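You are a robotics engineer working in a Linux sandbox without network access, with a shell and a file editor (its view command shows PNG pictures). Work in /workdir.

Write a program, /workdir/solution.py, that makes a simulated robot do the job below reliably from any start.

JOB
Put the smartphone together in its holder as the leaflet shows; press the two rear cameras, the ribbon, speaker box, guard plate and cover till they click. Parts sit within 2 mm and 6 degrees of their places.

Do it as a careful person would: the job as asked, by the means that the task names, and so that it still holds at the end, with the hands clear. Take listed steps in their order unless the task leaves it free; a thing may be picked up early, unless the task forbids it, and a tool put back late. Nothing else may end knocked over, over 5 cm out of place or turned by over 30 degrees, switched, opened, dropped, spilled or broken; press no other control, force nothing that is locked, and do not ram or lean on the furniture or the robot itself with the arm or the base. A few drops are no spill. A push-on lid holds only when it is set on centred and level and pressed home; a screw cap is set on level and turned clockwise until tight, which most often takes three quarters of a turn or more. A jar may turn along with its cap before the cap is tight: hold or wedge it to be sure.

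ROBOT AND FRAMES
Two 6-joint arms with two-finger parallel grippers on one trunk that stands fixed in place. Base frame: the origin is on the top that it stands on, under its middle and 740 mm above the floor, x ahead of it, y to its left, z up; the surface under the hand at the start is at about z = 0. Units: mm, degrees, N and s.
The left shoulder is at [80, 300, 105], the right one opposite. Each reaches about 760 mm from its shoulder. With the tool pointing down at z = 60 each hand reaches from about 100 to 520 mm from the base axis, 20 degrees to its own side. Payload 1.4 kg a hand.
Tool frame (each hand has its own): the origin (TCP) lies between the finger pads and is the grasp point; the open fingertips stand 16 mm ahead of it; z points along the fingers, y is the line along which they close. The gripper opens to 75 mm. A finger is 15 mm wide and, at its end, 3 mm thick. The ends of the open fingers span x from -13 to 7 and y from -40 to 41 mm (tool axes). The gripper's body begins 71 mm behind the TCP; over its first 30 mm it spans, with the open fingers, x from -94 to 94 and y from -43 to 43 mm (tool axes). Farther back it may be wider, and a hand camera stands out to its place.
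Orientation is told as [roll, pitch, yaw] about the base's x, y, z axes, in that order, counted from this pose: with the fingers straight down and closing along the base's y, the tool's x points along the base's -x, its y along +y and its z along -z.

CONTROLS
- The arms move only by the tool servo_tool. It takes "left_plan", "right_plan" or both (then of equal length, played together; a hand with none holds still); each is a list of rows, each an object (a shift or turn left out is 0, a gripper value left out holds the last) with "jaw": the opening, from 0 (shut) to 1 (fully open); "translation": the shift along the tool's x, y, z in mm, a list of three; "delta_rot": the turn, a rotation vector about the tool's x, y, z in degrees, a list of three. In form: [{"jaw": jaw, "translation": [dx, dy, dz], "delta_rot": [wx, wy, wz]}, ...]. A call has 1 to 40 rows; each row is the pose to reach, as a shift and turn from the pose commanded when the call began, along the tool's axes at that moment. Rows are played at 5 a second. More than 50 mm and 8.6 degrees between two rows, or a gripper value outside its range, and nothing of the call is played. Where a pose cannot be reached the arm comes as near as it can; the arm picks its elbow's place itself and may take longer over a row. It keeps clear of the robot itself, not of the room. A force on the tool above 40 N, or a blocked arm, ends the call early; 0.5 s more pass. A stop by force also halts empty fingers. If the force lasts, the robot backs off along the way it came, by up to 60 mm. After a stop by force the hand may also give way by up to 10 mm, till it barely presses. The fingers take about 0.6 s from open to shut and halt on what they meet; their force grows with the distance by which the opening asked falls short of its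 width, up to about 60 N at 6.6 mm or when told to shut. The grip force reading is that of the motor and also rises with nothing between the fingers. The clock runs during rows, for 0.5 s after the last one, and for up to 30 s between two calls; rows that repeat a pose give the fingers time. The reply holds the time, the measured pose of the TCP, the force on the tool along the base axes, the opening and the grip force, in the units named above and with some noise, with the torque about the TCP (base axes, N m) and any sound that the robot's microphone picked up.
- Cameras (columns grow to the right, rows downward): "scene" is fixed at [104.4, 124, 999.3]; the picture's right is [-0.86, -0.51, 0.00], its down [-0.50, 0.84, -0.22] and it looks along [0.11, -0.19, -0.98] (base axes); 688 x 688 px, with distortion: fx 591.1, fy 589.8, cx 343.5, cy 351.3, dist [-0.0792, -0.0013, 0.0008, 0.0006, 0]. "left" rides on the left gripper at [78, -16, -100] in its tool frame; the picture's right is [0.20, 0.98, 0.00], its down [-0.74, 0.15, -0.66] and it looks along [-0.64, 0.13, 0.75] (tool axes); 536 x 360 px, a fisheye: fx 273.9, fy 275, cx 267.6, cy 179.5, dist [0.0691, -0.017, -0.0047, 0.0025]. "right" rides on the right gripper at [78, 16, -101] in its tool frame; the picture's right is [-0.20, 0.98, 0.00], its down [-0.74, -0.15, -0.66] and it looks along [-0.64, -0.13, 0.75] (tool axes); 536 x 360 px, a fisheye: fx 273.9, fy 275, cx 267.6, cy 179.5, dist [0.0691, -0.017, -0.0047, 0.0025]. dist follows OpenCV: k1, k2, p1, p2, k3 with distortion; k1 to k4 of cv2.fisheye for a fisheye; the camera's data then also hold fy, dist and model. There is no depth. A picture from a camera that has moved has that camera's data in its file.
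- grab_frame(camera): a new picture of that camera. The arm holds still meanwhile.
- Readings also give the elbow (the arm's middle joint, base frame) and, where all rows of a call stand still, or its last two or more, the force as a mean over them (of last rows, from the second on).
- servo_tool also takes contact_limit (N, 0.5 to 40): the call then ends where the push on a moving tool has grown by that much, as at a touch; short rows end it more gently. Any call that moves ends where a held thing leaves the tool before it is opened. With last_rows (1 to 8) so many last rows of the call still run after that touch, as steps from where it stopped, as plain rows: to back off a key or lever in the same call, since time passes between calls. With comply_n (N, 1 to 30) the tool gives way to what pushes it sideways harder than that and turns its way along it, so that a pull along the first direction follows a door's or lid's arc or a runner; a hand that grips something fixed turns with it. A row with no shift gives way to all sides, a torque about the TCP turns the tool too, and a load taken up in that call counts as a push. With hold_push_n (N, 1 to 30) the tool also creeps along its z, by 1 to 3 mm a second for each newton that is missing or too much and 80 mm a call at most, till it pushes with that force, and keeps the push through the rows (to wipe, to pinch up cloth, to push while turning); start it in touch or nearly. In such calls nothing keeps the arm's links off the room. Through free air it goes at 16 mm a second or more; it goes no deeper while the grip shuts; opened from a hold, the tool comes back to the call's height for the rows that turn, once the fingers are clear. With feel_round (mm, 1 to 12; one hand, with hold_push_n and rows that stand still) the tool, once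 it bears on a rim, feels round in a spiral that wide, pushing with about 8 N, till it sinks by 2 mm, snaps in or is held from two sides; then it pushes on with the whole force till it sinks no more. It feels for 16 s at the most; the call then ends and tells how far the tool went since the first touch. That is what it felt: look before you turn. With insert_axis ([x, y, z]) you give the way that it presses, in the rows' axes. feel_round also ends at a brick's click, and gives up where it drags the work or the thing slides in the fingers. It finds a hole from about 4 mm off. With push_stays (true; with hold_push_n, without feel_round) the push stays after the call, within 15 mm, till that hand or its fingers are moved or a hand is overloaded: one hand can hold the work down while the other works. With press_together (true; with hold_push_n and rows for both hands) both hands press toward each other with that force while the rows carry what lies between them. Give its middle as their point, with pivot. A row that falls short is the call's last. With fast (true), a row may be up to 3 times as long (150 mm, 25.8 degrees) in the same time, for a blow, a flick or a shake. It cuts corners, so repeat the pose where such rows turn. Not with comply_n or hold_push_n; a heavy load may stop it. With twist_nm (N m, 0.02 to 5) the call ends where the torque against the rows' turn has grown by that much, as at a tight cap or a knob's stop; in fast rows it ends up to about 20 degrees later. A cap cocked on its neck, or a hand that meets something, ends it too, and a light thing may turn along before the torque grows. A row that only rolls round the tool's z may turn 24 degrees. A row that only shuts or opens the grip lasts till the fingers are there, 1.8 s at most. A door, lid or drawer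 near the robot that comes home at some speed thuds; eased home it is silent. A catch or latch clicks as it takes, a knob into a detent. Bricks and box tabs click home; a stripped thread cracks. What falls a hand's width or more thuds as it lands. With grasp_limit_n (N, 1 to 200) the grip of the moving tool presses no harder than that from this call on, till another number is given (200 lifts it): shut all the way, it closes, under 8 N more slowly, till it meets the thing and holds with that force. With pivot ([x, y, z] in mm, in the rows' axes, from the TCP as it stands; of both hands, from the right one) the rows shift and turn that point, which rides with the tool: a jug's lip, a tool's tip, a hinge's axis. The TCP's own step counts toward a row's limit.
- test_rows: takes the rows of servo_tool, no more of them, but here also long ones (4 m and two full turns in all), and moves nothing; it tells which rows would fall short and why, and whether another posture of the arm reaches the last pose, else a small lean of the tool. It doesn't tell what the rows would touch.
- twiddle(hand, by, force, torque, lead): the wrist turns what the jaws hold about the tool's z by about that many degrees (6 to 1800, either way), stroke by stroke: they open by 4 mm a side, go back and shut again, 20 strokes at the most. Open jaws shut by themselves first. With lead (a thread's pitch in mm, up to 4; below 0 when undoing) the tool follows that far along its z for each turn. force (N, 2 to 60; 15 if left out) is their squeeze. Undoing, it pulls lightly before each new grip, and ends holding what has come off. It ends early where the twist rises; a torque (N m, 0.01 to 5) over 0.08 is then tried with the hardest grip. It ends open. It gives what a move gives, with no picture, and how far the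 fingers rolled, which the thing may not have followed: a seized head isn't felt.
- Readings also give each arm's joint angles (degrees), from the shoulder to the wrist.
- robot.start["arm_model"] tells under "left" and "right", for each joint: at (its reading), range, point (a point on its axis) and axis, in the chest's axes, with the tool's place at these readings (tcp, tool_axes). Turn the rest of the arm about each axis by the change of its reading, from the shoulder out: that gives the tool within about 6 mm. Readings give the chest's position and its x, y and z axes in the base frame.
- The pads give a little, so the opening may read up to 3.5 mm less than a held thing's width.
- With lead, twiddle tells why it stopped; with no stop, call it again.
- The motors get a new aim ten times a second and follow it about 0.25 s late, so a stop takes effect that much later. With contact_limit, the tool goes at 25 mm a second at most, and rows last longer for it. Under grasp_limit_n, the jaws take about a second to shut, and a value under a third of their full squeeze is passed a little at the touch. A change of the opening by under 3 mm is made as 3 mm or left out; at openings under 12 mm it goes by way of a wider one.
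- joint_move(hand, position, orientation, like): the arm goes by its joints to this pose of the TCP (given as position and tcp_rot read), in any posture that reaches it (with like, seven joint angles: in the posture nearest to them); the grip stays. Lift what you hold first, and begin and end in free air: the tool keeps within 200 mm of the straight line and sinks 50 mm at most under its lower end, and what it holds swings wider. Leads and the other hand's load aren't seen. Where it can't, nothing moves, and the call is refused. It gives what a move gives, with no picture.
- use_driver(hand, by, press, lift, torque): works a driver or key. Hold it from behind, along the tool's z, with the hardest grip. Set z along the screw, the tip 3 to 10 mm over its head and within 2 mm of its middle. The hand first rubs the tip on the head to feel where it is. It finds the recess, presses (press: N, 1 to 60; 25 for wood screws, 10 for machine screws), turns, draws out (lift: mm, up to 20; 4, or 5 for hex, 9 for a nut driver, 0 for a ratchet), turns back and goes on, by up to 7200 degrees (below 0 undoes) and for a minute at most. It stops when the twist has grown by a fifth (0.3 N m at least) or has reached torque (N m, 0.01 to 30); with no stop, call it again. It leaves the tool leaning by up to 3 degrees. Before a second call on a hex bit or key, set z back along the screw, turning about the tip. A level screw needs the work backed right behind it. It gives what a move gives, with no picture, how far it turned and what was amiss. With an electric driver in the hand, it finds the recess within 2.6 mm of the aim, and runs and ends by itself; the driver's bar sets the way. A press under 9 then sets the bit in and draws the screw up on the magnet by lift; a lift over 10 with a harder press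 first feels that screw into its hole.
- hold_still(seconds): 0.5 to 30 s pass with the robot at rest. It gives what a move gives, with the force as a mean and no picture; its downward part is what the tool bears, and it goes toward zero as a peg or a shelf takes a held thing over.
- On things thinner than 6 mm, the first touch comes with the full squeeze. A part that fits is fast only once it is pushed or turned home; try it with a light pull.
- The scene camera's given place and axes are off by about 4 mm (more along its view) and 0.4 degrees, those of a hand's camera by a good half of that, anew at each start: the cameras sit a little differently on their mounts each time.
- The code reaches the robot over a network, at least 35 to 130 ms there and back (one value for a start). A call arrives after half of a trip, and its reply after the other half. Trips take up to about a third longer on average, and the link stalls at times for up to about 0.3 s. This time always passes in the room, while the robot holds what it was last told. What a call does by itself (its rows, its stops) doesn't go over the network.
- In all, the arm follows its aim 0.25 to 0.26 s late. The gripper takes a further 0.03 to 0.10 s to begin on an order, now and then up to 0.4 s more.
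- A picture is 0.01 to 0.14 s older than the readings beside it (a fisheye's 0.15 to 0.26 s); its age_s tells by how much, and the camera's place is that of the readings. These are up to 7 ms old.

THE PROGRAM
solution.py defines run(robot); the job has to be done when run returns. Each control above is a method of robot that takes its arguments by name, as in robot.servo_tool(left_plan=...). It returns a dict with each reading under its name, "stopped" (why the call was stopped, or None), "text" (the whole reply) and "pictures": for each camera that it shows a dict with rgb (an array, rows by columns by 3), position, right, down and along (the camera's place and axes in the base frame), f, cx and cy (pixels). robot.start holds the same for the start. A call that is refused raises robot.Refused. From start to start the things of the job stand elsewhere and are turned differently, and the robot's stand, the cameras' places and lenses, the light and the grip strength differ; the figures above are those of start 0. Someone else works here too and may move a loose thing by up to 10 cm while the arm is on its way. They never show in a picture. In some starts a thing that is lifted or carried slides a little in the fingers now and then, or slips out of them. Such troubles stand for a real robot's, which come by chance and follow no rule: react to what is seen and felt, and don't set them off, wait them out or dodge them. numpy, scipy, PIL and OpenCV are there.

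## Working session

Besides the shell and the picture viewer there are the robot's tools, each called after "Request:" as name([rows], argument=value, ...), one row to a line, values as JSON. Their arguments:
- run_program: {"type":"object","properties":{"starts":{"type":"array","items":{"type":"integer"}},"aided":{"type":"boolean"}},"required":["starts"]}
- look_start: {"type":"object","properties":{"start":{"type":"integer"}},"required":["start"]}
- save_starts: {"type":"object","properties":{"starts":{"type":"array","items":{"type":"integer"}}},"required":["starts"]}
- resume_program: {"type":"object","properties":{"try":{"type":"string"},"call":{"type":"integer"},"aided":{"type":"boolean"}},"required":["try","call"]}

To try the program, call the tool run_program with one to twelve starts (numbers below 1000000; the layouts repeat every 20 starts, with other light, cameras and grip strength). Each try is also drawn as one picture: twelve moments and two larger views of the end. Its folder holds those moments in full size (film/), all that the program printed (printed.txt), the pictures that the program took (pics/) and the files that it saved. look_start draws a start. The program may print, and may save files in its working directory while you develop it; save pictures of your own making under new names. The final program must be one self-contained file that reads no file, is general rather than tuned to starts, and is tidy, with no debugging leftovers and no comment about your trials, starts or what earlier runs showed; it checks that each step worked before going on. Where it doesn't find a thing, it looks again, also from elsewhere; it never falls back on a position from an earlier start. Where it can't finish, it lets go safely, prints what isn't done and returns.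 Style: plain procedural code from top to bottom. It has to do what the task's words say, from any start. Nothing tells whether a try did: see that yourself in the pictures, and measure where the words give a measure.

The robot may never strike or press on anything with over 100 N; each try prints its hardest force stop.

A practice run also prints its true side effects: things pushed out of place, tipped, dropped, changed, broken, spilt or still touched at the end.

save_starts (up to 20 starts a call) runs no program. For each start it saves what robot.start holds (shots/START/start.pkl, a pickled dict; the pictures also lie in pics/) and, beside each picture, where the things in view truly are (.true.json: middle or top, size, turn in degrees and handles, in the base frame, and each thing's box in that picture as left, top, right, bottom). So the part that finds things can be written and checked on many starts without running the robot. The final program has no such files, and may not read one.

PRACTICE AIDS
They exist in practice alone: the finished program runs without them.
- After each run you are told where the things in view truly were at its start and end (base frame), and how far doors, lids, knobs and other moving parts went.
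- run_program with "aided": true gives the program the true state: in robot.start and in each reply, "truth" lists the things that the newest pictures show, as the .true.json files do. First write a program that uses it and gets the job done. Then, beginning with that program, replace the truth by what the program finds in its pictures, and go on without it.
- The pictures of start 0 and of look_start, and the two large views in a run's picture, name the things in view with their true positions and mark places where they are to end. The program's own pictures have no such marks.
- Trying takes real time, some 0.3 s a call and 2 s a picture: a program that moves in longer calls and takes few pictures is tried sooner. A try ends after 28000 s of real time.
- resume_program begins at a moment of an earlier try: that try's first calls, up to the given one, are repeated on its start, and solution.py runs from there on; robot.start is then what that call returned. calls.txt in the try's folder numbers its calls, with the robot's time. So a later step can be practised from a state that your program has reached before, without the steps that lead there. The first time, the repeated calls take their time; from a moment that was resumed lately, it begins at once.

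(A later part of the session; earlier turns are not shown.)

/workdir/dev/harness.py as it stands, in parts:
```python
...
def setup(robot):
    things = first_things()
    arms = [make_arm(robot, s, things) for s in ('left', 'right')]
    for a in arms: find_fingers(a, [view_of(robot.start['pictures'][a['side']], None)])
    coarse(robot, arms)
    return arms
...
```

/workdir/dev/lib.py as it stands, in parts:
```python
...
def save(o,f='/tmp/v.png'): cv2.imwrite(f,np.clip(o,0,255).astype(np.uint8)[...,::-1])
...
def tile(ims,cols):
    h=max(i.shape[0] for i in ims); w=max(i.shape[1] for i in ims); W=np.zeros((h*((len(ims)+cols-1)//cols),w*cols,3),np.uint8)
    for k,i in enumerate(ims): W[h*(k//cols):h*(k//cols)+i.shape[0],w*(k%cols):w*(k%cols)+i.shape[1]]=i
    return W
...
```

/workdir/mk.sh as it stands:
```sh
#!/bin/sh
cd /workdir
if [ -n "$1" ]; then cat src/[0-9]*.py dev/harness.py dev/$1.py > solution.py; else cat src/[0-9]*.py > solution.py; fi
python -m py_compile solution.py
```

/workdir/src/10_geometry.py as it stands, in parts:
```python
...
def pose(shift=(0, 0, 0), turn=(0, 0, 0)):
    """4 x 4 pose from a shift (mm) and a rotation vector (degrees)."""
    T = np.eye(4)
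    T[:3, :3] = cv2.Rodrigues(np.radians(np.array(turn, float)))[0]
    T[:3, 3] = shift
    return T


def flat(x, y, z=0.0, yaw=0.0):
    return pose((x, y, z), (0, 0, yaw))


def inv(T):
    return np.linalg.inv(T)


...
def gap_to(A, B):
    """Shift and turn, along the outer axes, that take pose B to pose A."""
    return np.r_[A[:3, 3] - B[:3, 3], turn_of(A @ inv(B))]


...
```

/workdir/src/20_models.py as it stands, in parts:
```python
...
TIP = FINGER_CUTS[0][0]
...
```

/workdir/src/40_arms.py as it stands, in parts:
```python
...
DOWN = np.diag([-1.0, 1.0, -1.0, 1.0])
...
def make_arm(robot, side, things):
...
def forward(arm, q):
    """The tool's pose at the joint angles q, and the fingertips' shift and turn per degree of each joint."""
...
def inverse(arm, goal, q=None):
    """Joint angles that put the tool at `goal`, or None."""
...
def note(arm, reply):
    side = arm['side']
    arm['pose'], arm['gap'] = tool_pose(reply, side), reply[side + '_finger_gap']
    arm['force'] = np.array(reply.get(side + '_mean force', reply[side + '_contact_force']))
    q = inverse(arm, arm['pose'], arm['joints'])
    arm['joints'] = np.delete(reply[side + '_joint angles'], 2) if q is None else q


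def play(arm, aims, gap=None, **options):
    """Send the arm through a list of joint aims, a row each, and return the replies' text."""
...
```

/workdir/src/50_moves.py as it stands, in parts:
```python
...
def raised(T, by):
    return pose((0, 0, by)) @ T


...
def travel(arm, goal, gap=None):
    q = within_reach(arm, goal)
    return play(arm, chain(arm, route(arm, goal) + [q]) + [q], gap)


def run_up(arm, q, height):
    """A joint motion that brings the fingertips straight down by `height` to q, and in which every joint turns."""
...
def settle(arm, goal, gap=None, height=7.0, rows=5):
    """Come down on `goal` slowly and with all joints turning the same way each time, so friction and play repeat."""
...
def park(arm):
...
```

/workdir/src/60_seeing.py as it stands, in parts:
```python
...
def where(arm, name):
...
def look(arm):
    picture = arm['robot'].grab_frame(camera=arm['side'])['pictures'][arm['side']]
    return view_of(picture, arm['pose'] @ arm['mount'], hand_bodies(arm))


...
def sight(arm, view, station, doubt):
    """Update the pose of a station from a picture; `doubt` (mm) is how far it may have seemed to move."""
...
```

```bash
cd /workdir && cat src/50_moves.py src/60_seeing.py dev/harness.py dev/e6.py dev/lib.py
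```

```text
# ---------------------------------------------------------------- moves

CRUISE = 62.0  # height of the TCP on its way


def raised(T, by):
    return pose((0, 0, by)) @ T


def within_reach(arm, goal):
    """Joint angles for `goal`, or for the nearest pose that is drawn in toward the arm's foot and turned less."""
    toward = np.r_[arm['points'][0, :2] - goal[:2, 3], 0]
    for share in np.arange(0, 0.6, 0.025):
        q = inverse(arm, pose(toward * share) @ goal)
        if q is not None:
            q[5] = np.clip(q[5], arm['limits'][5, 0] + 4, arm['limits'][5, 1] - 4)
        if leeway(arm, q) > 3:
            return q
    return arm['aim']


def route(arm, goal):
    """Stops on the way to `goal`: up to cruising height and down again, unless it is close by."""
    here = forward(arm, arm['aim'])[0]
    way = gap_to(goal, here)
    if np.linalg.norm(way[:2]) < 8 + 0.5 * abs(way[2]) and np.linalg.norm(way[3:]) < 10:
        return []
    return [within_reach(arm, raised(T, CRUISE - T[2, 3])) for T in (here, goal) if T[2, 3] < CRUISE - 5]


def travel(arm, goal, gap=None):
    q = within_reach(arm, goal)
    return play(arm, chain(arm, route(arm, goal) + [q]) + [q], gap)


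def run_up(arm, q, height):
    """A joint motion that brings the fingertips straight down by `height` to q, and in which every joint turns."""
    J = forward(arm, q)[1][:3]
    options = []
    for elbow in (-1.2, 1.2):
        turn = np.array([1.0, 0, elbow, 0, 0, 1.0])
        turn[[1, 3, 4]] = np.linalg.solve(J[:, [1, 3, 4]], (0, 0, -height) - J @ turn)
        options.append(turn)
    return max(options, key=lambda turn: min(abs(turn[[1, 3]])))


def settle(arm, goal, gap=None, height=7.0, rows=5):
    """Come down on `goal` slowly and with all joints turning the same way each time, so friction and play repeat."""
    q = inverse(arm, goal)
    if leeway(arm, q) < 1:
        return travel(arm, goal, gap)
    turn = run_up(arm, q, height)
    lead = np.sign(turn) * FRICTION
    start = np.clip(q - turn - lead + arm['trail'], *(arm['limits'] + (0.5, -0.5)).T)
    ramp = [q - turn * t + lead + arm['trail'] for t in np.linspace(1.15, 0, rows + 1)]
    text = play(arm, chain(arm, route(arm, raised(goal, height)) + [start]) + [start] + ramp + ramp[-1:], gap)
    arm['missed'] = q - arm['joints']
    return text


def park(arm):
    outward = np.sign(arm['points'][0, 1]) * 30
    foot = flat(*arm['points'][0, :2], 0, outward)
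    here = forward(arm, arm['aim'])[0]
    way = here[:2, 3] - foot[:2, 3]
    drawn_in = flat(*foot[:2, 3], 0, np.degrees(np.arctan2(way[1], way[0]))) @ flat(210, 0, 130) @ DOWN
    stops = route(arm, drawn_in) + [within_reach(arm, drawn_in), within_reach(arm, foot @ flat(210, 0, 130) @ DOWN)]
    play(arm, chain(arm, stops))


# ---------------------------------------------------------------- keeping track of things
# things[name] is (what it lies on or the side of the hand that holds it, its pose there). What stands on the table
# has no entry; each arm keeps its own pose for it in arm['sees'], since the two arms' readings err differently.


def where(arm, name):
    if name == arm['side']:
        return arm['pose']
    if name not in arm['things']:
        return arm['sees'][name]
    parent, T = arm['things'][name]
    return where(arm, parent) @ T


def lineage(arm, name):
    return [name] + (lineage(arm, arm['things'][name][0]) if name in arm['things'] else [])


def put(arm, name, T, parent=None):
    """Record that `name` was seen at pose T, on `parent` or where it was before."""
    if parent is None and name not in arm['things']:
        arm['sees'][name] = T
    else:
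        parent = parent or arm['things'][name][0]
        arm['things'][name] = (parent, inv(where(arm, parent)) @ T)


def hand_bodies(arm):
    T = inv(arm['mount'])
    return [(FINGERS[side], T @ pose((0, side * arm['gap'] / 2, 0))) for side in (-1, 1)] + [(PALM, T)]


def view_of(picture, camera, blockers=()):
    return {'lens': picture, 'image': picture['rgb'].astype(np.float32), 'camera': camera, 'blockers': list(blockers)}


def look(arm):
    picture = arm['robot'].grab_frame(camera=arm['side'])['pictures'][arm['side']]
    return view_of(picture, arm['pose'] @ arm['mount'], hand_bodies(arm))


def find_fingers(arm, views):
    """Set the camera's place on the hand from where the open fingers stand in its pictures."""
    results = []
    for view in views:
        bodies, share = fit(view, hand_bodies(arm), [0, 1, 2], np.array([3, 3, 3, 0.25, 0.25, 0.25]), 20, inv(arm['mount']))
        if share > 0.6:
            results.append(gap_to(arm['mount'] @ bodies[2][1], np.eye(4)))
    if results:
        error = np.median(results, axis=0)
        arm['mount'] = inv(pose(error[:3], error[3:])) @ arm['mount']
    return len(results)


def track(arm, view, name, station, spread, reach=3.0, pivot=None):
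    """Fit `name`, with all that lies on it, to a picture of `station`. Returns its pose and the share confirmed."""
    names = [n for n in SHAPES if lineage(arm, n)[-1] in (station, arm['side'])]
    to_camera = inv(view['camera'])
    bodies = [(SHAPES[n], to_camera @ where(arm, n)) for n in names] + view['blockers']
    movers = [k for k, n in enumerate(names) if name in lineage(arm, n)]
    pivot = to_camera @ (where(arm, name) if pivot is None else pivot)
    bodies, share = fit(view, bodies, movers, np.array(spread, float), reach, pivot)
    return view['camera'] @ bodies[names.index(name)][1], share


def sight(arm, view, station, doubt):
    """Update the pose of a station from a picture; `doubt` (mm) is how far it may have seemed to move."""
    pivot = pose(apply(arm['pose'], (0, 0, TIP)))
    for wider in (doubt, 12, 25):
        if wider >= doubt:
            T, share = track(arm, view, station, station, [wider] * 3 + [wider / 3] * 3, min(2.5 * wider + 1, 45), pivot)
            if share > 0.5:
                put(arm, station, T)
                break
    return share


def first_things():
    things = {name: (where, flat(*place)) for name, (where, place, _) in ON_REST.items()}
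    return {**things, 'frame': ('holder', np.eye(4))}


def group(arm, station):
    """The bodies of a station, posed about its origin."""
    unit = {**arm, 'sees': {station: np.eye(4)}}
    return [(SHAPES[n], where(unit, n)) for n in SHAPES if lineage(arm, n)[-1] == station]




# ================================================================ dev harness
import pickle, time
np.set_printoptions(suppress=True, linewidth=200, precision=2)
LOG = []; T0 = time.time(); LAST = {}
class Spy:
    def __init__(s, r): s.r = r; s.start = r.start; s.Refused = r.Refused; s.n = 0
    def __getattr__(s, k):
        f = getattr(s.r, k)
        def g(**kw):
            rep = f(**kw); s.n += 1; LAST['n'] = s.n
            if rep.get('truth'): LAST['truth'] = {**LAST.get('truth', {}), **{t['name']: t for t in rep['truth']}}
            if k != 'grab_frame':
                LAST['rep'] = rep
                LOG.append(dict(kind='call', n=s.n, name=k, kw=kw, rep={a: b for a, b in rep.items() if a not in ('pictures', 'truth')}))
                extra = [l for l in rep['text'].split('\n') if not l.startswith(('time_s', 'left_', 'right_', 'chest', 'left joints', 'right joints'))]
                if extra: print('   [%d]' % s.n, ' | '.join(extra)[:200])
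            return rep
        return g
_look = look
def look(arm):
    v = _look(arm)
    LOG.append(dict(kind='view', n=LAST.get('n'), side=arm['side'], pic=v['lens'], tag=LAST.get('tag'), view=v, arm=arm))
    freeze(LOG[-1]); [freeze(l, True) for l in [l for l in LOG if l['kind'] == 'view'][-2:-1]]
    return v
def freeze(l, late=False):
    a = l['arm']
    if not late:
        l.update(pose=a['pose'].copy(), mount=a['mount'].copy(), gap=a['gap'], aim=a['aim'].copy(), joints=a['joints'].copy(), before=(dict(a['things']), dict(a['sees'])), truth=LAST.get('truth'))
    else:
        l.update(after=(dict(a['things']), dict(a['sees']))); del l['view'], l['arm']
def dump():
    [freeze(l, True) for l in LOG if l['kind'] == 'view' and 'arm' in l]
    pickle.dump(LOG, open('log.pkl', 'wb')); print('real s', round(time.time() - T0), 'cpu', round(time.process_time()), 'calls', LAST.get('n'), 'sim', LAST['rep']['time_s'])
def coarse(robot, arms):
    v = view_of(robot.start['pictures']['scene'], camera_pose(robot.start['pictures']['scene']))
    for st in ('holder', 'small rest', 'large rest', 'rear cover'):
        r = search(v, group(arms[0], st), flat(300, -100), (250, 550))
        T = [T for s, T in r if st == 'rear cover' or -150 < yaw_of(T) < -30][0]
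        for a in arms: a['sees'][st] = T
def setup(robot):
    things = first_things()
    arms = [make_arm(robot, s, things) for s in ('left', 'right')]
    for a in arms: find_fingers(a, [view_of(robot.start['pictures'][a['side']], None)])
    coarse(robot, arms)
    return arms
def run(robot):
    try: experiment(Spy(robot))
    finally: dump()
def experiment(robot):
    arms = setup(robot); rng = np.random.default_rng(0)
    for a in arms: park(a)
    for a in arms:
        for st, pts in (('holder', [(-60, 0), (60, 0)]), ('small rest', [(0, -15), (-40, 70), (35, -80)]), ('large rest', [(52, 70), (0, -85)])):
            if np.linalg.norm(a['sees'][st][:2, 3] - a['points'][0, :2]) > 470: continue
            first = True
            for p in pts:
                for yaw, z in ((90, 75), (90, 42), (0, 42), (180, 42)):
                    S = a['sees'][st]; g = flat(*apply(S, (*p, 0))[:2], z + apply(S, (*p, 0))[2], yaw_of(S) + yaw) @ DOWN
                    if leeway(a, inverse(a, g)) < 5 or (z > 70 and not first) or (z < 70 and first): continue
                    settle(a, g); v = look(a); t = time.time(); sh = sight(a, v, st, 12 if first else 5); first = False
                    S2 = a['sees'][st]; tip = apply(a['pose'], (0, 0, TIP))
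                    print(a['side'][0], st[:5], p, yaw, z, 'sh %.2f' % sh, 'S', S2[:3, 3].round(0), 'tilt', turn_of(S2 @ flat(0, 0, 0, -yaw_of(S2)))[:2].round(1), 'yaw %.1f' % yaw_of(S2), 'dtip', (apply(inv(S2), tip) - apply(inv(S), tip)).round(1), 'miss', a['missed'].round(1))
        park(a)
import glob,pickle,sys,time
for _f in sorted(glob.glob('/workdir/src/[0-9]*.py')): exec(compile(open(_f).read(),_f,'exec'))
np.set_printoptions(suppress=True,linewidth=200,precision=2)
def save(o,f='/tmp/v.png'): cv2.imwrite(f,np.clip(o,0,255).astype(np.uint8)[...,::-1])
def render(view,bodies):
    h,w=view['image'].shape[:2]; uv=np.stack(np.meshgrid(np.arange(w),np.arange(h)),-1).astype(float)
    return cast(rays_of(view['lens'],uv),bodies)[0]
def zoom_pixels(view,P,half,n=300,up=None):
    """pixels of a virtual pinhole zoom on camera-frame point P"""
    z=np.array(P,float); z=z/np.linalg.norm(z); up=np.array([0,1,0.]) if up is None else up; x=np.cross(z,up); x/=np.linalg.norm(x); y=np.cross(z,x)
    hw,hh=(half,half) if np.isscalar(half) else half
    u,v=np.meshgrid(np.linspace(-hw,hw,int(n*hw/hh)),np.linspace(-hh,hh,n))
    return project(view['lens'],np.array(P)+u[...,None]*x+v[...,None]*y)
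def gam(o,gain=1.2): return np.clip(255*(np.maximum(o,0)*gain/255.)**0.75,0,255).astype(np.uint8)
def pair(view,bodies,P,half,n=300,up=None):
    uv=zoom_pixels(view,P,half,n,up); return gam(sample(view['image'],uv)),gam(cast(rays_of(view['lens'],uv),bodies)[0])
def overlay(view,bodies,P,half,n=300,up=None,gain=1.2):
    uv=zoom_pixels(view,P,half,n,up); a=gam(sample(view['image'],uv),gain); c=cast(rays_of(view['lens'],uv),bodies)[0]
    e=(abs(np.diff(c,axis=0,append=c[-1:])).sum(2)+abs(np.diff(c,axis=1,append=c[:,-1:])).sum(2))>12
    a[e]=(a[e]*0.4+np.array([0,255,0])*0.6); return a
def tile(ims,cols):
    h=max(i.shape[0] for i in ims); w=max(i.shape[1] for i in ims); W=np.zeros((h*((len(ims)+cols-1)//cols),w*cols,3),np.uint8)
    for k,i in enumerate(ims): W[h*(k//cols):h*(k//cols)+i.shape[0],w*(k%cols):w*(k%cols)+i.shape[1]]=i
    return W
def ortho(v,O,xr,yr,z,res):
    x,y=np.meshgrid(np.arange(*xr,res),np.arange(yr[1],yr[0],-res)); X=apply(inv(v['C'])@O,np.stack([x,y,x*0+z],-1)); uv=project(v['view']['lens'],X).astype(np.float32)
    o=sample(v['view']['image'],uv); m=cv2.remap(v['view']['free'].astype(np.float32),uv[...,0],uv[...,1],cv2.INTER_LINEAR); r=np.linalg.norm(X,axis=-1); h=apply(inv(O),v['C'][:3,3])[2]-z
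    return o,m*(h/r*130/r)**6
def stack(vs,O,xr,yr,z,res,gain=1.5,step=10):
    a=[ortho(v,O,xr,yr,z,res) for v in vs]; o=sum(i*w[...,None] for i,w in a)/(sum(w for i,w in a)[...,None]+1e-12); o=gam(o,gain).copy()
    for x in range(int(np.ceil(xr[0]/step))*step,xr[1],step):
        cv2.putText(o,str(x),(int((x-xr[0])/res)-8,12),0,0.4,(255,255,0),1)
        for y in range(int(np.ceil(yr[0]/step))*step,yr[1],step): c=(int((x-xr[0])/res),int((yr[1]-y)/res)); cv2.circle(o,c,1,(0,255,0),-1); cv2.putText(o,str(y),(0,c[1]),0,0.4,(255,255,0),1)
    return o
def load_pic(f):
    import json
    p=json.load(open(f[:-4]+'.json')); p['rgb']=cv2.imread(f)[...,::-1].copy(); return p
```

```bash
cd /workdir && ls runs runs/008_start0 runs/008_start0/pics | head -80; cat runs/008_start0/printed.txt | cut -c1-220; cat dev/ba.py
```

```text
runs:
002_start11
003_start11
004_start11
005_start11
006_start11
007_start11
008_start0
008_start3
008_start5

runs/008_start0:
calls.txt
film
film.png
log.pkl
pics
printed.txt
solution.py

runs/008_start0/pics:
000_left.json
000_left.png
000_right.json
000_right.png
000_scene.json
000_scene.png
005_left.json
005_left.png
008_left.json
008_left.png
011_left.json
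011_left.png
014_left.json
014_left.png
016_left.json
016_left.png
019_left.json
019_left.png
022_left.json
022_left.png
025_left.json
025_left.png
028_left.json
028_left.png
031_left.json
031_left.png
034_left.json
034_left.png
037_left.json
037_left.png
041_right.json
041_right.png
043_right.json
043_right.png
046_right.json
046_right.png
049_right.json
049_right.png
052_right.json
052_right.png
055_right.json
055_right.png
057_right.json
057_right.png
060_right.json
060_right.png
063_right.json
063_right.png
065_right.json
065_right.png
068_right.json
068_right.png
070_right.json
070_right.png
l holde (-60, 0) 90 75 sh 0.92 S [288. -48.   3.] tilt [-1.6 -0.7] yaw -91.3 dtip [-1.4  6.5 -1.1] miss [ 0.1 -0.2  0.2  0.1 -0.1  0. ]
l holde (-60, 0) 90 42 sh 0.91 S [287. -47.   3.] tilt [-1.5 -0.5] yaw -91.2 dtip [ 0.8  1.  -0.1] miss [ 0.1 -0.5  0.8 -0.5  0.1  0.1]
l holde (-60, 0) 0 42 sh 0.91 S [288. -49.   2.] tilt [-1.7 -0.6] yaw -91.3 dtip [-1.6 -0.8  0.4] miss [0.2 0.  0.2 0.  0.3 0.3]
l small (0, -15) 90 75 sh 0.97 S [302. 177.  -0.] tilt [-1.1 -1.1] yaw -93.7 dtip [6.6 4.6 0.3] miss [ 0.1 -0.6  0.3  0.   0.1  0.1]
l small (0, -15) 90 42 sh 0.90 S [301. 177.  -0.] tilt [-1. -1.] yaw -93.7 dtip [ 0.4  0.6 -0.2] miss [-0.1 -0.4  0.3 -0.  -0.1 -0.2]
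l small (0, -15) 0 42 sh 0.82 S [302. 174.   0.] tilt [-1.4 -1.2] yaw -93.6 dtip [-2.7 -0.7 -0.1] miss [ 0.2 -0.7 -0.6  0.2  0.2 -0. ]
l small (0, -15) 180 42 sh 0.87 S [301. 176.   2.] tilt [-1.  -1.2] yaw -93.7 dtip [ 1.9  0.7 -1.6] miss [ 0.3 -0.7  0.5 -0.3  0.1  0.3]
l small (-40, 70) 90 42 sh 0.92 S [301. 181.  -2.] tilt [-0.7 -1.4] yaw -93.6 dtip [4.1 0.8 3.4] miss [ 0.1 -0.7  0.8 -0.4  0.2  0.2]
l small (-40, 70) 0 42 sh 0.90 S [302. 178.  -1.] tilt [-0.9 -1.4] yaw -93.6 dtip [-2.  -0.9 -0.5] miss [-0.  -0.3 -0.1  0.1  0.2  0.2]
l small (-40, 70) 180 42 sh 0.87 S [301. 180.  -1.] tilt [-0.7 -1.4] yaw -93.6 dtip [ 1.5  0.5 -1.1] miss [ 0.2 -0.3  0.   0.3 -0.   0.3]
l small (35, -80) 90 42 sh 0.83 S [301. 174.   1.] tilt [-1.2 -0.6] yaw -93.6 dtip [-5.6  0.  -2.5] miss [ 0.2 -0.7  0.4 -0.1  0.1  0.3]
l small (35, -80) 0 42 sh 0.82 S [300. 171.   0.] tilt [-1.7 -0.8] yaw -93.6 dtip [-2.7  0.1  0.5] miss [-0.  -0.6 -0.9  0.3 -0.1 -0.2]
r holde (-60, 0) 90 75 sh 0.93 S [291. -39.   2.] tilt [0.6 1.2] yaw -88.8 dtip [ 5.7  4.8 -2.7] miss [-0.2 -0.3  0.3 -0.2  0.  -0.1]
r holde (-60, 0) 90 42 sh 0.88 S [291. -40.   2.] tilt [0.5 1.5] yaw -88.8 dtip [-0.7 -0.9  0.3] miss [-0.1 -0.3  0.3 -0.3  0.1 -0.1]
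r holde (-60, 0) 180 42 sh 0.93 S [293. -40.   2.] tilt [0.4 1.1] yaw -88.8 dtip [ 0.5 -1.7 -0. ] miss [ 0.1  0.   0.2 -0.1  0.3  0.2]
r holde (60, 0) 90 42 sh 0.92 S [289. -40.   2.] tilt [0.6 1.2] yaw -88.8 dtip [-0.1  4.1  0.1] miss [ 0.1 -0.3  0.2  0.   0.2 -0.1]
r holde (60, 0) 180 42 sh 0.93 S [291. -40.   1.] tilt [0.3 1.2] yaw -88.8 dtip [ 0.1 -1.8  0.5] miss [-0.1 -0.4  0.4 -0.1  0.  -0. ]
r large (52, 70) 90 75 sh 0.85 S [ 318. -316.    1.] tilt [0.5 0.6] yaw -88.3 dtip [8.7 4.1 0.6] miss [-0.  -0.6  0.5 -0.4  0.   0.1]
r large (52, 70) 90 42 sh 0.81 S [ 319. -315.    1.] tilt [0.5 0.7] yaw -88.4 dtip [ 0.  -0.7 -0.4] miss [ 0.1 -0.5  0.3 -0.1  0.4  0.1]
r large (52, 70) 0 42 sh 0.74 S [ 319. -314.    1.] tilt [0.4 0.5] yaw -88.4 dtip [ 1.1 -0.3 -0. ] miss [ 0.1 -0.4  0.4 -0.2  0.   0. ]
r large (52, 70) 180 42 sh 0.74 S [ 320. -315.    0.] tilt [0.2 0.7] yaw -88.3 dtip [-0.8 -1.3  0.6] miss [ 0.1 -0.5  0.1  0.   0.2  0.3]
r large (0, -85) 90 42 sh 0.80 S [ 320. -312.   -2.] tilt [0.4 0.9] yaw -88.3 dtip [ 3.1 -0.1  1.6] miss [ 0.1 -0.9 -0.7  0.1  0.1  0.4]
r large (0, -85) 0 42 sh 0.66 S [ 321. -310.   -1.] tilt [0.6 0.5] yaw -88.3 dtip [ 1.7 -0.3 -0.2] miss [ 0.3 -1.  -0.6  0.1  0.3  0.2]
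   [50] right hand out of reach, approached as far as the arm can: row 12 (row 12: the arm would meet the robot's body; short by 2.0 mm and 6.0 degrees)
r large (0, -85) 180 42 sh 0.84 S [ 320. -309.   -1.] tilt [0.6 0.8] yaw -87.4 dtip [-1.   0.5 -0.2] miss [ 16.   -0.9   4.9  -5.5   0.  -85.7]
   [52] right hand out of reach, approached as far as the arm can: row 13 (row 13: joint 4 at its end (1 is at the shoulder); short by 4.0 mm and 3.0 degrees)
real s 109 cpu 6 calls 52 sim 131.6
"""Bundle adjustment of the float literals of the model source.
views: dict(view, C, keys, extra=[(model, pose in camera)]); poses: key -> [name, T (relative to parent), spread(6), parent or None]"""
import sys; sys.path.insert(0,'/workdir/dev')
from lib import *
import lib, ast
from scipy import sparse
def literals(src):
    out=[]
    for n in ast.walk(ast.parse(src)):
        if isinstance(n,ast.Constant) and isinstance(n.value,float): out.append((n.lineno-1,n.col_offset,n.end_col_offset,n.value))
    return sorted(out)
def subst(src,lits,vals,fmt=repr):
    lines=src.split('\n')
    for (l,a,b,_),v in reversed(list(zip(lits,vals))): lines[l]=lines[l][:a]+fmt(float(v))+lines[l][b:]
    return '\n'.join(lines)
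GEO=open('/workdir/src/10_geometry.py').read()
def build(src,light=False):
    ns={}; exec(GEO,ns)
    if light:
        ns['solid']=lambda c,col,side=None,rims=(): dict(rims=rims if len(rims)!=1 else (rims[0],np.array(c)[:len(rims[0])])); ns['model']=lambda s,sp: dict(solids=s)
    exec(src,ns); return ns
def pts(ns,name,edge):
    S=ns['SHAPES'][name]['solids']; out=[]
    for k,lv,j,t in edge:
        r=S[int(k)]['rims'][int(lv)]; j=int(j); out.append(r[j]+(r[(j+1)%len(r)]-r[j])*t)
    return np.array(out)
def world(poses,k):
    name,T,_,par=poses[k]; return T if par is None else world(poses,par)@T
def adjust(views,poses,src,iters=3,sigma=0.5,free=lambda line:True):
    lits=literals(src); v0=np.array([l[3] for l in lits]); v=v0.copy(); n=len(v); keys=list(poses); lines=src.split('\n')
    sg=np.array([sigma if free(lines[l[0]]) else 1e-4 for l in lits]); tot=np.zeros(6*len(keys))
    for it in range(iters):
        ns=build(subst(src,lits,v)); M=ns['SHAPES']; base=build(subst(src,lits,v),True)
        used={p[0] for p in poses.values()}
        P0={m:pts(base,m,M[m]['edge']) for m in used}; D={m:np.zeros((n,)+P0[m].shape) for m in used}
        for a in range(n):
            if sg[a]<1e-3: continue
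            w=v.copy(); w[a]+=0.01; q=build(subst(src,lits,w),True)
            for m in used:
                if any((r1!=r0).any() for s0,s1 in zip(base['SHAPES'][m]['solids'],q['SHAPES'][m]['solids']) for r0,r1 in zip(s0['rims'],s1['rims'])): D[m][a]=(pts(q,m,M[m]['edge'])-P0[m])/0.01
        rows=[];rhs=[];W=[]; N=n+6*len(views)+6*len(keys); shares=[]
        for i,vw in enumerate(views):
            b=[(M[poses[k][0]],inv(vw['C'])@world(poses,k)) for k in vw['keys']]
            e=edge_scores(vw['view'],b+vw.get('extra',[]),range(len(b)),3.5)
            if e is None: continue
            sh,sc=nearest_peaks(e,np.zeros(len(e['X'])),2.5 if it==0 else 1.5); shares.append(np.mean((sc>.6)&(abs(sh)<.5)))
            G=pixel_shifts(vw['view'],e,np.eye(4)); A=np.zeros((len(sh),N)); A[:,n+6*i:n+6*i+6]=-G
            for bi,k in enumerate(vw['keys']):
                m=e['source'][:,0]==bi
                if not m.any(): continue
                A[m,:n]=np.einsum('pc,apc->pa',G[m,:3]@b[bi][1][:3,:3],D[poses[k][0]][:,e['source'][m,1]])
                while k is not None:
                    c=n+6*len(views)+6*keys.index(k)
                    A[m,c:c+6]=pixel_shifts(vw['view'],{x:e[x][m] for x in ('X','at','across')},inv(vw['C'])@world(poses,k)); k=poses[k][3]
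            rows.append(sparse.csr_matrix(A)); rhs.append(sh); W.append(sc**3)
        A=sparse.vstack(rows); r=np.concatenate(rhs); W=np.concatenate(W); x=np.zeros(N)
        pr=np.r_[sg,np.tile([10,10,10,5,5,5],len(views)),np.concatenate([np.maximum(poses[k][2],1e-4) for k in keys])]**-2.
        for _ in range(6):
            w=W/(1+((r-A@x)/0.35)**2)/0.5**2
            H=(A.T@sparse.diags(w)@A).toarray()+np.diag(pr); x=np.linalg.solve(H,A.T@(w*r)-pr*np.r_[v-v0,np.zeros(6*len(views)),tot])
        print('iter',it,'share',np.mean(shares).round(2),'mad',np.median(abs(r-A@x)[W>.2]).round(3),len(r))
        v=v+x[:n]; tot=tot+x[n+6*len(views):]
        for i,vw in enumerate(views): d=x[n+6*i:n+6*i+6]; vw['C']=vw['C']@pose(d[:3],d[3:])
        for i,k in enumerate(keys):
            d=x[n+6*len(views)+6*i:][:6]; poses[k][1]=poses[k][1]@pose(d[:3],d[3:])
    return subst(src,lits,v,lambda x:f'{x:.2f}')
```

View /workdir/start0/pics/000_scene.png

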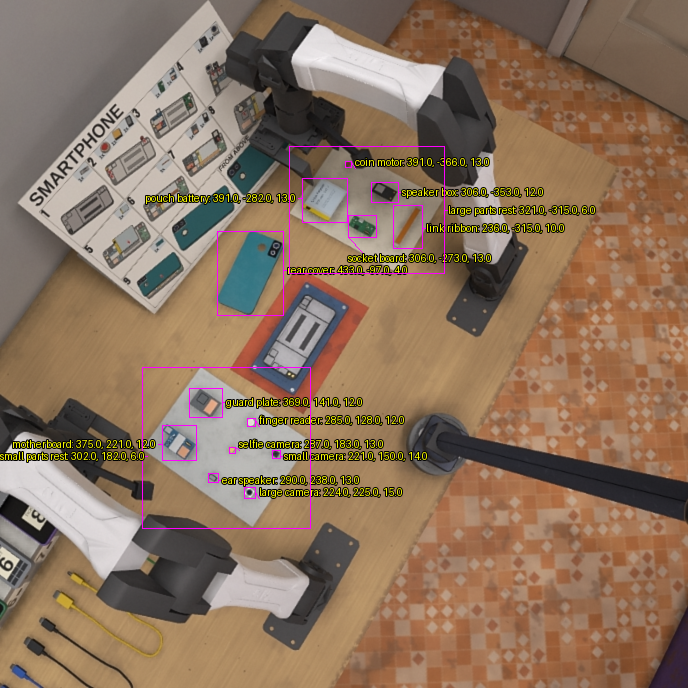

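```bash
cd /workdir && python -c "
import sys; sys.path.insert(0,'dev')
from lib import *
ims=[cv2.imread('runs/008_start0/pics/%s.png'%n)[...,::-1] for n in ['008_left','011_left','016_left','025_left','049_right','065_right']]
save(tile(ims,2))
"; cat runs/008_start0/calls.txt | head -20; cat shots/0/pics/000_scene.true.json | python -c "
import json,sys
d=json.load(sys.stdin)
for t in (d if isinstance(d,list) else d.get('things',d)): print(t)
" | cut -c1-260
```

```text
1 4.2 s servo_tool
2 6.3 s servo_tool
3 11.1 s servo_tool
4 11.2 s grab_frame
5 13.8 s servo_tool
6 13.8 s grab_frame
7 19.0 s servo_tool
8 19.0 s grab_frame
9 24.0 s servo_tool
10 24.0 s grab_frame
11 26.5 s servo_tool
12 26.6 s grab_frame
13 31.6 s servo_tool
14 31.7 s grab_frame
15 39.0 s servo_tool
16 39.0 s grab_frame
17 44.1 s servo_tool
18 44.1 s grab_frame
19 49.2 s servo_tool
20 49.2 s grab_frame
{'name': 'ear speaker', 'centre': [290.0, 238.0, 13.0], 'size': [8.0, 14.0, 3.0], 'yaw': -92.0, 'tilt': 0, 'foot_top_z': [11.0, 14.0], 'box': [208, 473, 218, 482]}
{'name': 'selfie camera', 'centre': [287.0, 183.0, 13.0], 'size': [8.0, 8.0, 3.0], 'yaw': -92.0, 'tilt': 0, 'foot_top_z': [11.0, 14.0], 'box': [229, 447, 235, 453]}
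{'name': 'coin motor', 'centre': [391.0, -366.0, 13.0], 'size': [10.0, 10.0, 3.0], 'yaw': -90.0, 'tilt': 0, 'foot_top_z': [11.0, 14.0], 'box': [345, 161, 351, 167]}
{'name': 'motherboard', 'centre': [375.0, 221.0, 12.0], 'size': [32.0, 61.0, 3.0], 'yaw': -92.0, 'tilt': 0, 'foot_top_z': [11.0, 14.0], 'box': [162, 425, 196, 460]}
{'name': 'socket board', 'centre': [306.0, -273.0, 13.0], 'size': [23.0, 47.0, 3.0], 'yaw': -90.0, 'tilt': 0, 'foot_top_z': [11.0, 14.0], 'box': [348, 215, 376, 237]}
{'name': 'pouch battery', 'centre': [391.0, -282.0, 13.0], 'size': [69.0, 56.0, 4.0], 'yaw': -90.0, 'tilt': 0, 'foot_top_z': [11.0, 15.0], 'box': [302, 178, 347, 222]}
{'name': 'finger reader', 'centre': [285.0, 128.0, 12.0], 'size': [13.0, 13.0, 3.0], 'yaw': -92.0, 'tilt': 0, 'foot_top_z': [11.0, 14.0], 'box': [247, 418, 255, 426]}
{'name': 'large camera', 'centre': [224.0, 225.0, 15.0], 'size': [13.0, 13.0, 8.0], 'yaw': -92.0, 'tilt': 0, 'foot_top_z': [11.0, 19.0], 'box': [244, 487, 255, 498]}
{'name': 'small camera', 'centre': [221.0, 150.0, 14.0], 'size': [10.0, 10.0, 7.0], 'yaw': -92.0, 'tilt': 0, 'foot_top_z': [11.0, 18.0], 'box': [272, 450, 280, 458]}
{'name': 'link ribbon', 'centre': [236.0, -315.0, 10.0], 'size': [90.0, 11.0, 3.0], 'yaw': -90.0, 'tilt': 0, 'foot_top_z': [9.0, 12.0], 'box': [393, 205, 422, 248]}
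{'name': 'speaker box', 'centre': [306.0, -353.0, 12.0], 'size': [23.0, 43.0, 2.0], 'yaw': -90.0, 'tilt': 0, 'foot_top_z': [11.0, 13.0], 'box': [371, 182, 398, 202]}
{'name': 'guard plate', 'centre': [369.0, 141.0, 12.0], 'size': [32.0, 45.0, 2.0], 'yaw': -92.0, 'tilt': 0, 'foot_top_z': [11.0, 14.0], 'box': [189, 388, 222, 417]}
{'name': 'rear cover', 'centre': [433.0, -97.0, 4.0], 'size': [147.0, 69.0, 9.0], 'yaw': 99.0, 'tilt': 0, 'foot_top_z': [0.0, 9.0], 'box': [217, 231, 283, 315]}
{'name': 'large parts rest', 'centre': [321.0, -315.0, 6.0], 'size': [170.0, 230.0, 11.0], 'yaw': -90.0, 'tilt': 0, 'foot_top_z': [0.0, 11.0], 'box': [289, 146, 444, 273]}
{'name': 'green slim plug', 'centre': [395.0, 406.0, 4.0], 'size': [12.0, 7.0, 28.0], 'yaw': -90.0, 'tilt': 90, 'foot_top_z': [0.0, 7.0]}
{'name': 'small parts rest', 'centre': [302.0, 182.0, 6.0], 'size': [170.0, 230.0, 11.0], 'yaw': -92.0, 'tilt': 0, 'foot_top_z': [0.0, 11.0], 'box': [142, 367, 310, 528]}
```

View /tmp/v.png

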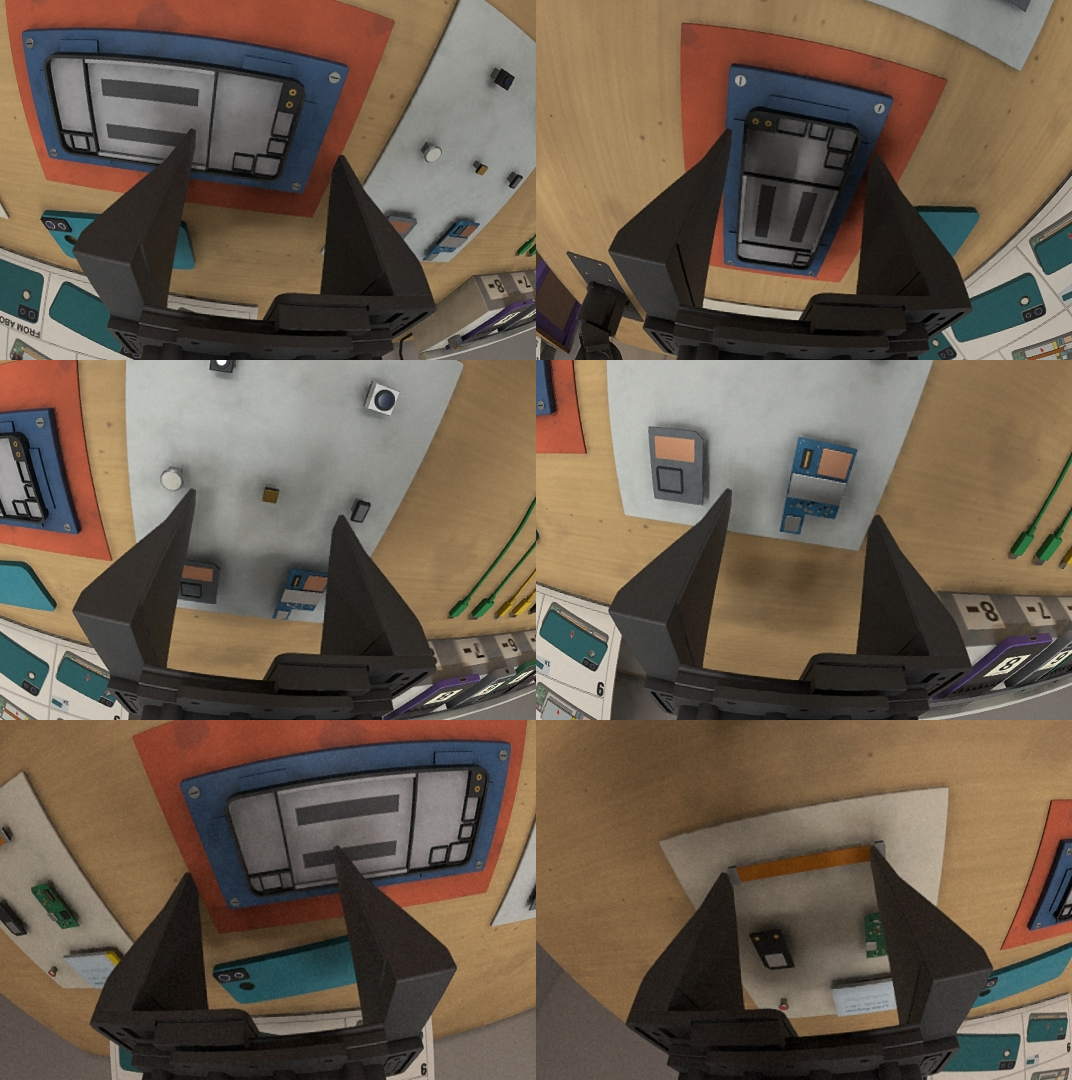

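```bash
cd /workdir && cat > dev/stiff.py <<'EOF'
import sys; sys.path.insert(0,'/workdir/dev')
from lib import *
class R: pass
for st in (0,3,5):
    L=pickle.load(open(f'/workdir/runs/008_start{st}/log.pkl','rb')); r=R(); r.start=pickle.load(open(f'/workdir/shots/{st}/start.pkl','rb'))
    for side in ('left','right'):
        arm=make_arm(r,side,{}); D=[];Tq=[]; last=None
        for l in L:
            if l['kind']=='call':
                last=l['rep']
                if 'out of reach' in last['text']: break
            elif l['side']==side:
                J=forward(arm,l['joints'])[1]; F=np.array(last[side+'_contact_force']); M=np.array(last[side+'_torque'])
                tip=l['pose'][:3,2]*TIP; M=M-np.cross(tip/1000,F)
                tau=np.degrees(J[:3].T)@F/1000+J[3:].T@M
                D.append(l['aim']-l['joints']); Tq.append(tau)
        D=np.array(D);Tq=np.array(Tq)
        if len(D)<4: continue
        print(st,side,len(D),'K Nm/deg',((D*Tq).sum(0)/(D*D).sum(0)).round(3),'slope',np.array([np.polyfit(D[:,k],Tq[:,k],1)[0] for k in range(6)]).round(3))
        print('   mean|d|',abs(D).mean(0).round(2),'sd',abs(D).std(0).round(2),'tau',Tq.mean(0).round(2), 'res',np.array([np.std(Tq[:,k]-np.polyval(np.polyfit(D[:,k],Tq[:,k],1),D[:,k])) for k in range(6)]).round(3))
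print(last['text'])
EOF
python dev/stiff.py
```

```text
0 left 12 K Nm/deg [-0.76  0.52 -2.    1.79  0.35 -0.25] slope [ 0.03  0.8  -1.2   0.65 -0.07  0.03]
   mean|d| [0.44 0.96 0.89 0.6  0.67 0.63] sd [0.12 0.22 0.28 0.21 0.12 0.16] tau [-0.36  0.48  1.83  1.32  0.25 -0.17] res [0.29 0.4  0.47 0.37 0.1  0.15]
0 right 11 K Nm/deg [-0.24  0.74 -2.27  2.27  0.03 -0.12] slope [-0.72  1.49 -1.52  1.11 -0.22  0.71]
   mean|d| [0.36 0.97 0.92 0.57 0.73 0.6 ] sd [0.13 0.28 0.19 0.11 0.12 0.16] tau [-0.06  0.66  2.01  1.5   0.03 -0.1 ] res [0.25 0.2  0.44 0.41 0.1  0.17]
3 left 7 K Nm/deg [-0.59  0.79 -2.13  2.52  0.44 -0.36] slope [-0.6   0.3  -0.8   0.51  0.06  0.55]
   mean|d| [0.36 0.79 0.96 0.5  0.54 0.57] sd [0.11 0.12 0.18 0.09 0.12 0.14] tau [-0.21  0.63  2.09  1.29  0.25 -0.24] res [0.24 0.1  0.19 0.19 0.09 0.07]
3 right 17 K Nm/deg [-0.7   0.71 -2.13  2.44  0.24 -0.17] slope [ 0.45  1.74 -1.51  1.2  -0.36  0.92]
   mean|d| [0.34 1.01 0.99 0.55 0.6  0.61] sd [0.09 0.28 0.19 0.12 0.12 0.13] tau [-0.26  0.63  1.98  1.51  0.16 -0.14] res [0.22 0.34 0.45 0.5  0.09 0.18]
5 left 7 K Nm/deg [-1.07  0.69 -2.36  3.29  0.15 -0.24] slope [ 1.61 -1.67  1.37 -0.43  0.07 -0.47]
   mean|d| [0.26 1.31 1.   0.5  0.78 0.51] sd [0.09 0.22 0.17 0.15 0.13 0.21] tau [-0.36  0.98  2.46  1.84  0.12 -0.1 ] res [0.33 0.27 0.34 0.09 0.08 0.18]
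5 right 19 K Nm/deg [-0.61  0.59 -2.08  1.72  0.28 -0.21] slope [ 0.15  1.73 -1.66  1.17 -0.13  0.11]
   mean|d| [0.39 0.85 0.81 0.52 0.67 0.6 ] sd [0.07 0.28 0.16 0.14 0.12 0.14] tau [-0.25  0.4   1.38  1.07  0.2  -0.14] res [0.15 0.31 0.6  0.42 0.11 0.14]
time_s: 141.6
left_position: [242.2, 405.8, 129.8]
left_tcp_rot: [0.2, -0.4, 29.7]
left_contact_force: [-0.8, -0.3, 0.9]
left_torque: [0.07, 0.03, -0.04]
left_finger_gap: 75.1
left_finger_force: 0.0
left_joint angles: [-30.0, -4.2, 0.0, 107.4, 76.3, 90.2, -0.3]
left_elbow: [61.1, 300.0, 368.0]
right_position: [241.3, -401.8, 128.1]
right_tcp_rot: [0.4, -0.2, -31.0]
right_contact_force: [-3.9, 1.8, -2.7]
right_torque: [0.02, -0.08, -0.07]
right_finger_gap: 75.1
right_finger_force: 0.1
right_joint angles: [-29.9, -4.5, 0.0, 108.2, 76.1, 89.6, 1.1]
right_elbow: [59.1, -300.0, 368.0]
right joints allow a turn about the tool's z of: [120.0, -120.0]
chest position: [0.1, 0.0, 105.1]
chest axes: [[1.0, 0.0001, 0.0], [-0.0001, 1.0, 0.0], [0.0, 0.0, 1.0]]
```

```bash
cd /workdir && cat > dev/e7.py <<'EOF'
def experiment(robot):
    arms = setup(robot); tip = pose((0, 0, TIP))
    for a in arms: park(a)
    def err(a, st, target): return gap_to(inv(where(a, st)) @ a['pose'] @ tip, target @ tip)
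    for a, p, yaw in ((arms[0], (10, 0), 90), (arms[1], (10, 0), 180)):
        st = 'holder'
        settle(a, where(a, st) @ flat(*p, 75, yaw) @ DOWN, 20); sight(a, look(a), st, 12)
        target = flat(*p, 18 + TIP, yaw) @ DOWN
        settle(a, where(a, st) @ raised(target, 8), 0); sight(a, look(a), st, 5); a['trail'] = a['trail'] + a['missed']
        for k in range(7):
            settle(a, where(a, st) @ target, height=7 if k < 4 else 4, rows=5 if k < 4 else 8); pre = err(a, st, target); sh = sight(a, look(a), st, 3)
            a['trail'] = a['trail'] + a['missed'] * (1 if k == 0 else 0.5)
            print(a['side'][0], 'settle', k, 'sh %.2f' % sh, 'read', pre[:3], 'seen', err(a, st, target), 'missed', a['missed'])
        turn = run_up(a, inverse(a, where(a, st) @ target), 7) / 7
        print('turn', turn)
        for k in range(14):
            d = 0.8 if k < 12 else 2
            play(a, [a['aim'] + turn * d * t for t in (0.5, 1, 1)]); pre = err(a, st, target); sh = sight(a, look(a), st, 2)
            print(a['side'][0], 'down', k, 'sh %.2f' % sh, 'read', pre[:3], 'seen', err(a, st, target), 'F', a['force'], 'd', a['aim'] - a['joints'])
        for k in range(3):
            q = inverse(a, raised(forward(a, a['aim'])[0], -5), a['aim'])
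            play(a, [q, q, q]); pre = err(a, st, target); sh = sight(a, look(a), st, 2)
            print(a['side'][0], 'press', k, 'sh %.2f' % sh, 'read', pre[:3], 'seen', err(a, st, target), 'F', a['force'], 'd', a['aim'] - a['joints'])
        travel(a, where(a, st) @ raised(target, -2))
        travel(a, where(a, st) @ raised(target, -6))
        rep = robot.servo_tool(**{a['side'] + '_plan': [{}] * 15}, hold_push_n=20); note(a, rep); pre = err(a, st, target); sh = sight(a, look(a), st, 2)
        print('hold', 'read', pre[:3], 'seen', err(a, st, target), 'F', a['force'], rep['stopped'], 'd', a['aim'] - a['joints'])
        rep = robot.servo_tool(**{a['side'] + '_plan': [{'translation': [0, 0, -20]}, {'translation': [0, 0, -50]}]}); note(a, rep)
        print('up', err(a, st, target))
        T = where(a, st) @ raised(target, 60)
        rep = robot.joint_move(hand=a['side'], position=T[:3, 3].tolist(), orientation=Rotation.from_matrix((T @ DOWN)[:3, :3]).as_euler('xyz', degrees=True).tolist(), like=np.insert(a['joints'], 2, 0).tolist()); note(a, rep)
        a['aim'] = inverse(a, T); print('jm', a['aim'] - a['joints'])
        for k in range(2):
            settle(a, where(a, st) @ raised(target, 8)); print('after', a['missed'], 'trail', a['trail'])
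        park(a)
EOF
./mk.sh e7
```

```text
(no output)
```

Request:
run_program(starts=[0])

```text
start 0: the program ran to its end; ended at 146 s after 124 calls; force stops 0; side effects: none; picture: runs/009_start0/film.png
truly, at the start (base frame, mm): ear speaker middle [290.0, 238.0, 13.0], turned -92.0 degrees; selfie camera middle [287.0, 183.0, 13.0], turned -92.0 degrees; coin motor middle [391.0, -366.0, 13.0], turned -90.0 degrees; motherboard middle [375.0, 221.0, 12.0], turned -92.0 degrees; socket board middle [306.0, -273.0, 13.0], turned -90.0 degrees; pouch battery middle [391.0, -282.0, 13.0], turned -90.0 degrees; finger reader middle [285.0, 128.0, 12.0], turned -92.0 degrees; large camera middle [224.0, 225.0, 15.0], turned -92.0 degrees; small camera middle [221.0, 150.0, 14.0], turned -92.0 degrees; link ribbon middle [236.0, -315.0, 10.0], turned -90.0 degrees; speaker box middle [306.0, -353.0, 12.0], turned -90.0 degrees; guard plate middle [369.0, 141.0, 12.0], turned -92.0 degrees; rear cover middle [433.0, -97.0, 4.0], turned 99.0 degrees; large parts rest middle [321.0, -315.0, 6.0], turned -90.0 degrees; green slim plug middle [395.0, 406.0, 4.0], turned -90.0 degrees; small parts rest middle [302.0, 182.0, 6.0], turned -92.0 degrees
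truly, at the end (base frame, mm): ear speaker middle [290.0, 238.0, 13.0], turned -92.0 degrees; selfie camera middle [287.0, 183.0, 13.0], turned -92.0 degrees; coin motor middle [391.0, -366.0, 13.0], turned -90.0 degrees; motherboard middle [375.0, 221.0, 12.0], turned -92.0 degrees; socket board middle [306.0, -273.0, 13.0], turned -90.0 degrees; pouch battery middle [391.0, -282.0, 13.0], turned -90.0 degrees; finger reader middle [285.0, 128.0, 12.0], turned -92.0 degrees; large camera middle [224.0, 225.0, 15.0], turned -92.0 degrees; small camera middle [221.0, 150.0, 14.0], turned -92.0 degrees; link ribbon middle [236.0, -315.0, 10.0], turned -90.0 degrees; speaker box middle [306.0, -353.0, 12.0], turned -90.0 degrees; guard plate middle [369.0, 141.0, 12.0], turned -92.0 degrees; rear cover middle [433.0, -97.0, 4.0], turned 99.0 degrees; green dock lead middle [290.0, 425.0, 2.0]; yellow dock lead middle [290.0, 514.0, 2.0]; large parts rest middle [321.0, -315.0, 6.0], turned -90.0 degrees
  1.3  -1.22  0.73  0.78  0.72]
r down 3 sh 0.93 read [-0.61 -0.28 -3.06] seen [-0.01 -0.1  -3.3   0.29 -1.08 -0.19] F [-3.3 -6.4 -1.2] d [ 0.3   1.05 -0.93  0.51  0.85  0.44]
r down 4 sh 0.93 read [-0.02 -0.3  -3.4 ] seen [-0.47 -0.53 -3.39  0.24 -1.21 -0.05] F [-4.6 -6.3 -0.5] d [ 0.39  1.33 -1.12  0.63  1.08  0.53]
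r down 5 sh 0.94 read [ 0.02 -0.6  -4.38] seen [-0.03 -0.5  -4.56  0.42 -1.84  0.16] F [-3.7 -6.6 -1. ] d [ 0.27  1.16 -0.98  0.4   0.8   0.6 ]
r down 6 sh 0.93 read [-0.12 -0.4  -4.56] seen [-0.17 -0.48 -4.53  0.46 -1.82  0.17] F [-3.7 -7.3 -0.4] d [ 0.39  1.39 -1.08  0.47  1.03  0.72]
r down 7 sh 0.93 read [ 0.   -0.   -5.91] seen [ 0.2  -0.13 -5.87  0.65 -2.45 -0.09] F [-4.1 -6.6 -0.9] d [ 0.34  1.15 -0.93  0.43  0.74  0.46]
r down 8 sh 0.92 read [ 0.08 -0.09 -6.17] seen [ 0.14 -0.07 -6.11  0.74 -2.7   0.02] F [-4.6 -6.6 -0.8] d [ 0.31  1.2  -0.89  0.37  0.72  0.53]
r down 9 sh 0.93 read [ 0.09  0.06 -6.11] seen [ 0.13 -0.06 -6.08  0.82 -2.93  0.13] F [-3.8 -6.8 -0.7] d [ 0.32  1.35 -0.9   0.35  0.75  0.64]
r down 10 sh 0.92 read [ 0.16  0.04 -6.18] seen [ 0.13 -0.09 -6.07  0.87 -3.01 -0.06] F [-4.6 -7.1  0.6] d [ 0.44  1.49 -0.91  0.34  0.93  0.56]
r down 11 sh 0.92 read [ 0.31 -0.38 -5.86] seen [ 0.12 -0.07 -5.96  1.23 -3.65  0.13] F [-3.8 -6.7  0.6] d [ 0.17  1.54 -0.83  0.12  0.42  0.47]
r down 12 sh 0.92 read [ 0.05 -0.06 -5.94] seen [ 0.1  -0.04 -5.87  1.28 -4.55  0.33] F [-3.6 -5.4  0.9] d [ 0.16  1.49 -0.32 -0.52  0.46  0.64]
r down 13 sh 0.90 read [-0.04 -0.01 -6.05] seen [ 0.1  -0.09 -5.8   1.83 -5.27  0.09] F [-3.5 -6.8  1.4] d [ 0.12  1.85 -0.43 -0.46  0.32  0.29]
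r press 0 sh 0.91 read [-0.2   0.18 -6.09] seen [ 0.08 -0.07 -5.85  1.94 -5.38  0.01] F [-2.94 -4.71  4.79] d [ 0.05  2.22  0.12 -1.27  0.16  0.23]
r press 1 sh 0.88 read [ 0.13 -0.25 -5.94] seen [ 0.08 -0.08 -5.87  2.14 -5.47  0.03] F [-2.7  -3.51  7.24] d [-0.05  2.49  0.82 -2.34 -0.03  0.03]
r press 2 sh 0.91 read [ 0.21  0.15 -5.96] seen [ 0.06 -0.06 -5.91  2.31 -5.6   0.08] F [-1.76 -1.85  9.89] d [-0.08  2.85  1.42 -3.32 -0.17  0.  ]
hold read [ 1.73  0.05 -7.55] seen [ 1.62 -0.84 -6.53  1.83  0.09 -0.2 ] F [ 1.37  3.59 15.85] None d [-0.36  1.4  -2.37  2.3  -1.13 -0.6 ]
up [-0.02 -0.65  2.95  1.33  0.19 -0.1 ]
jm [-0.45 -0.75 -0.96  2.37 -0.79 -0.56]
after [-0.02  0.04  0.    0.11 -0.04  0.08] trail [-0.09 -0.26  0.27 -0.11  0.08 -0.04]
after [ 0.13 -0.42  0.44 -0.21  0.06 -0.06] trail [-0.09 -0.26  0.27 -0.11  0.08 -0.04]
real s 150 cpu 14 calls 124 sim 145.8
```

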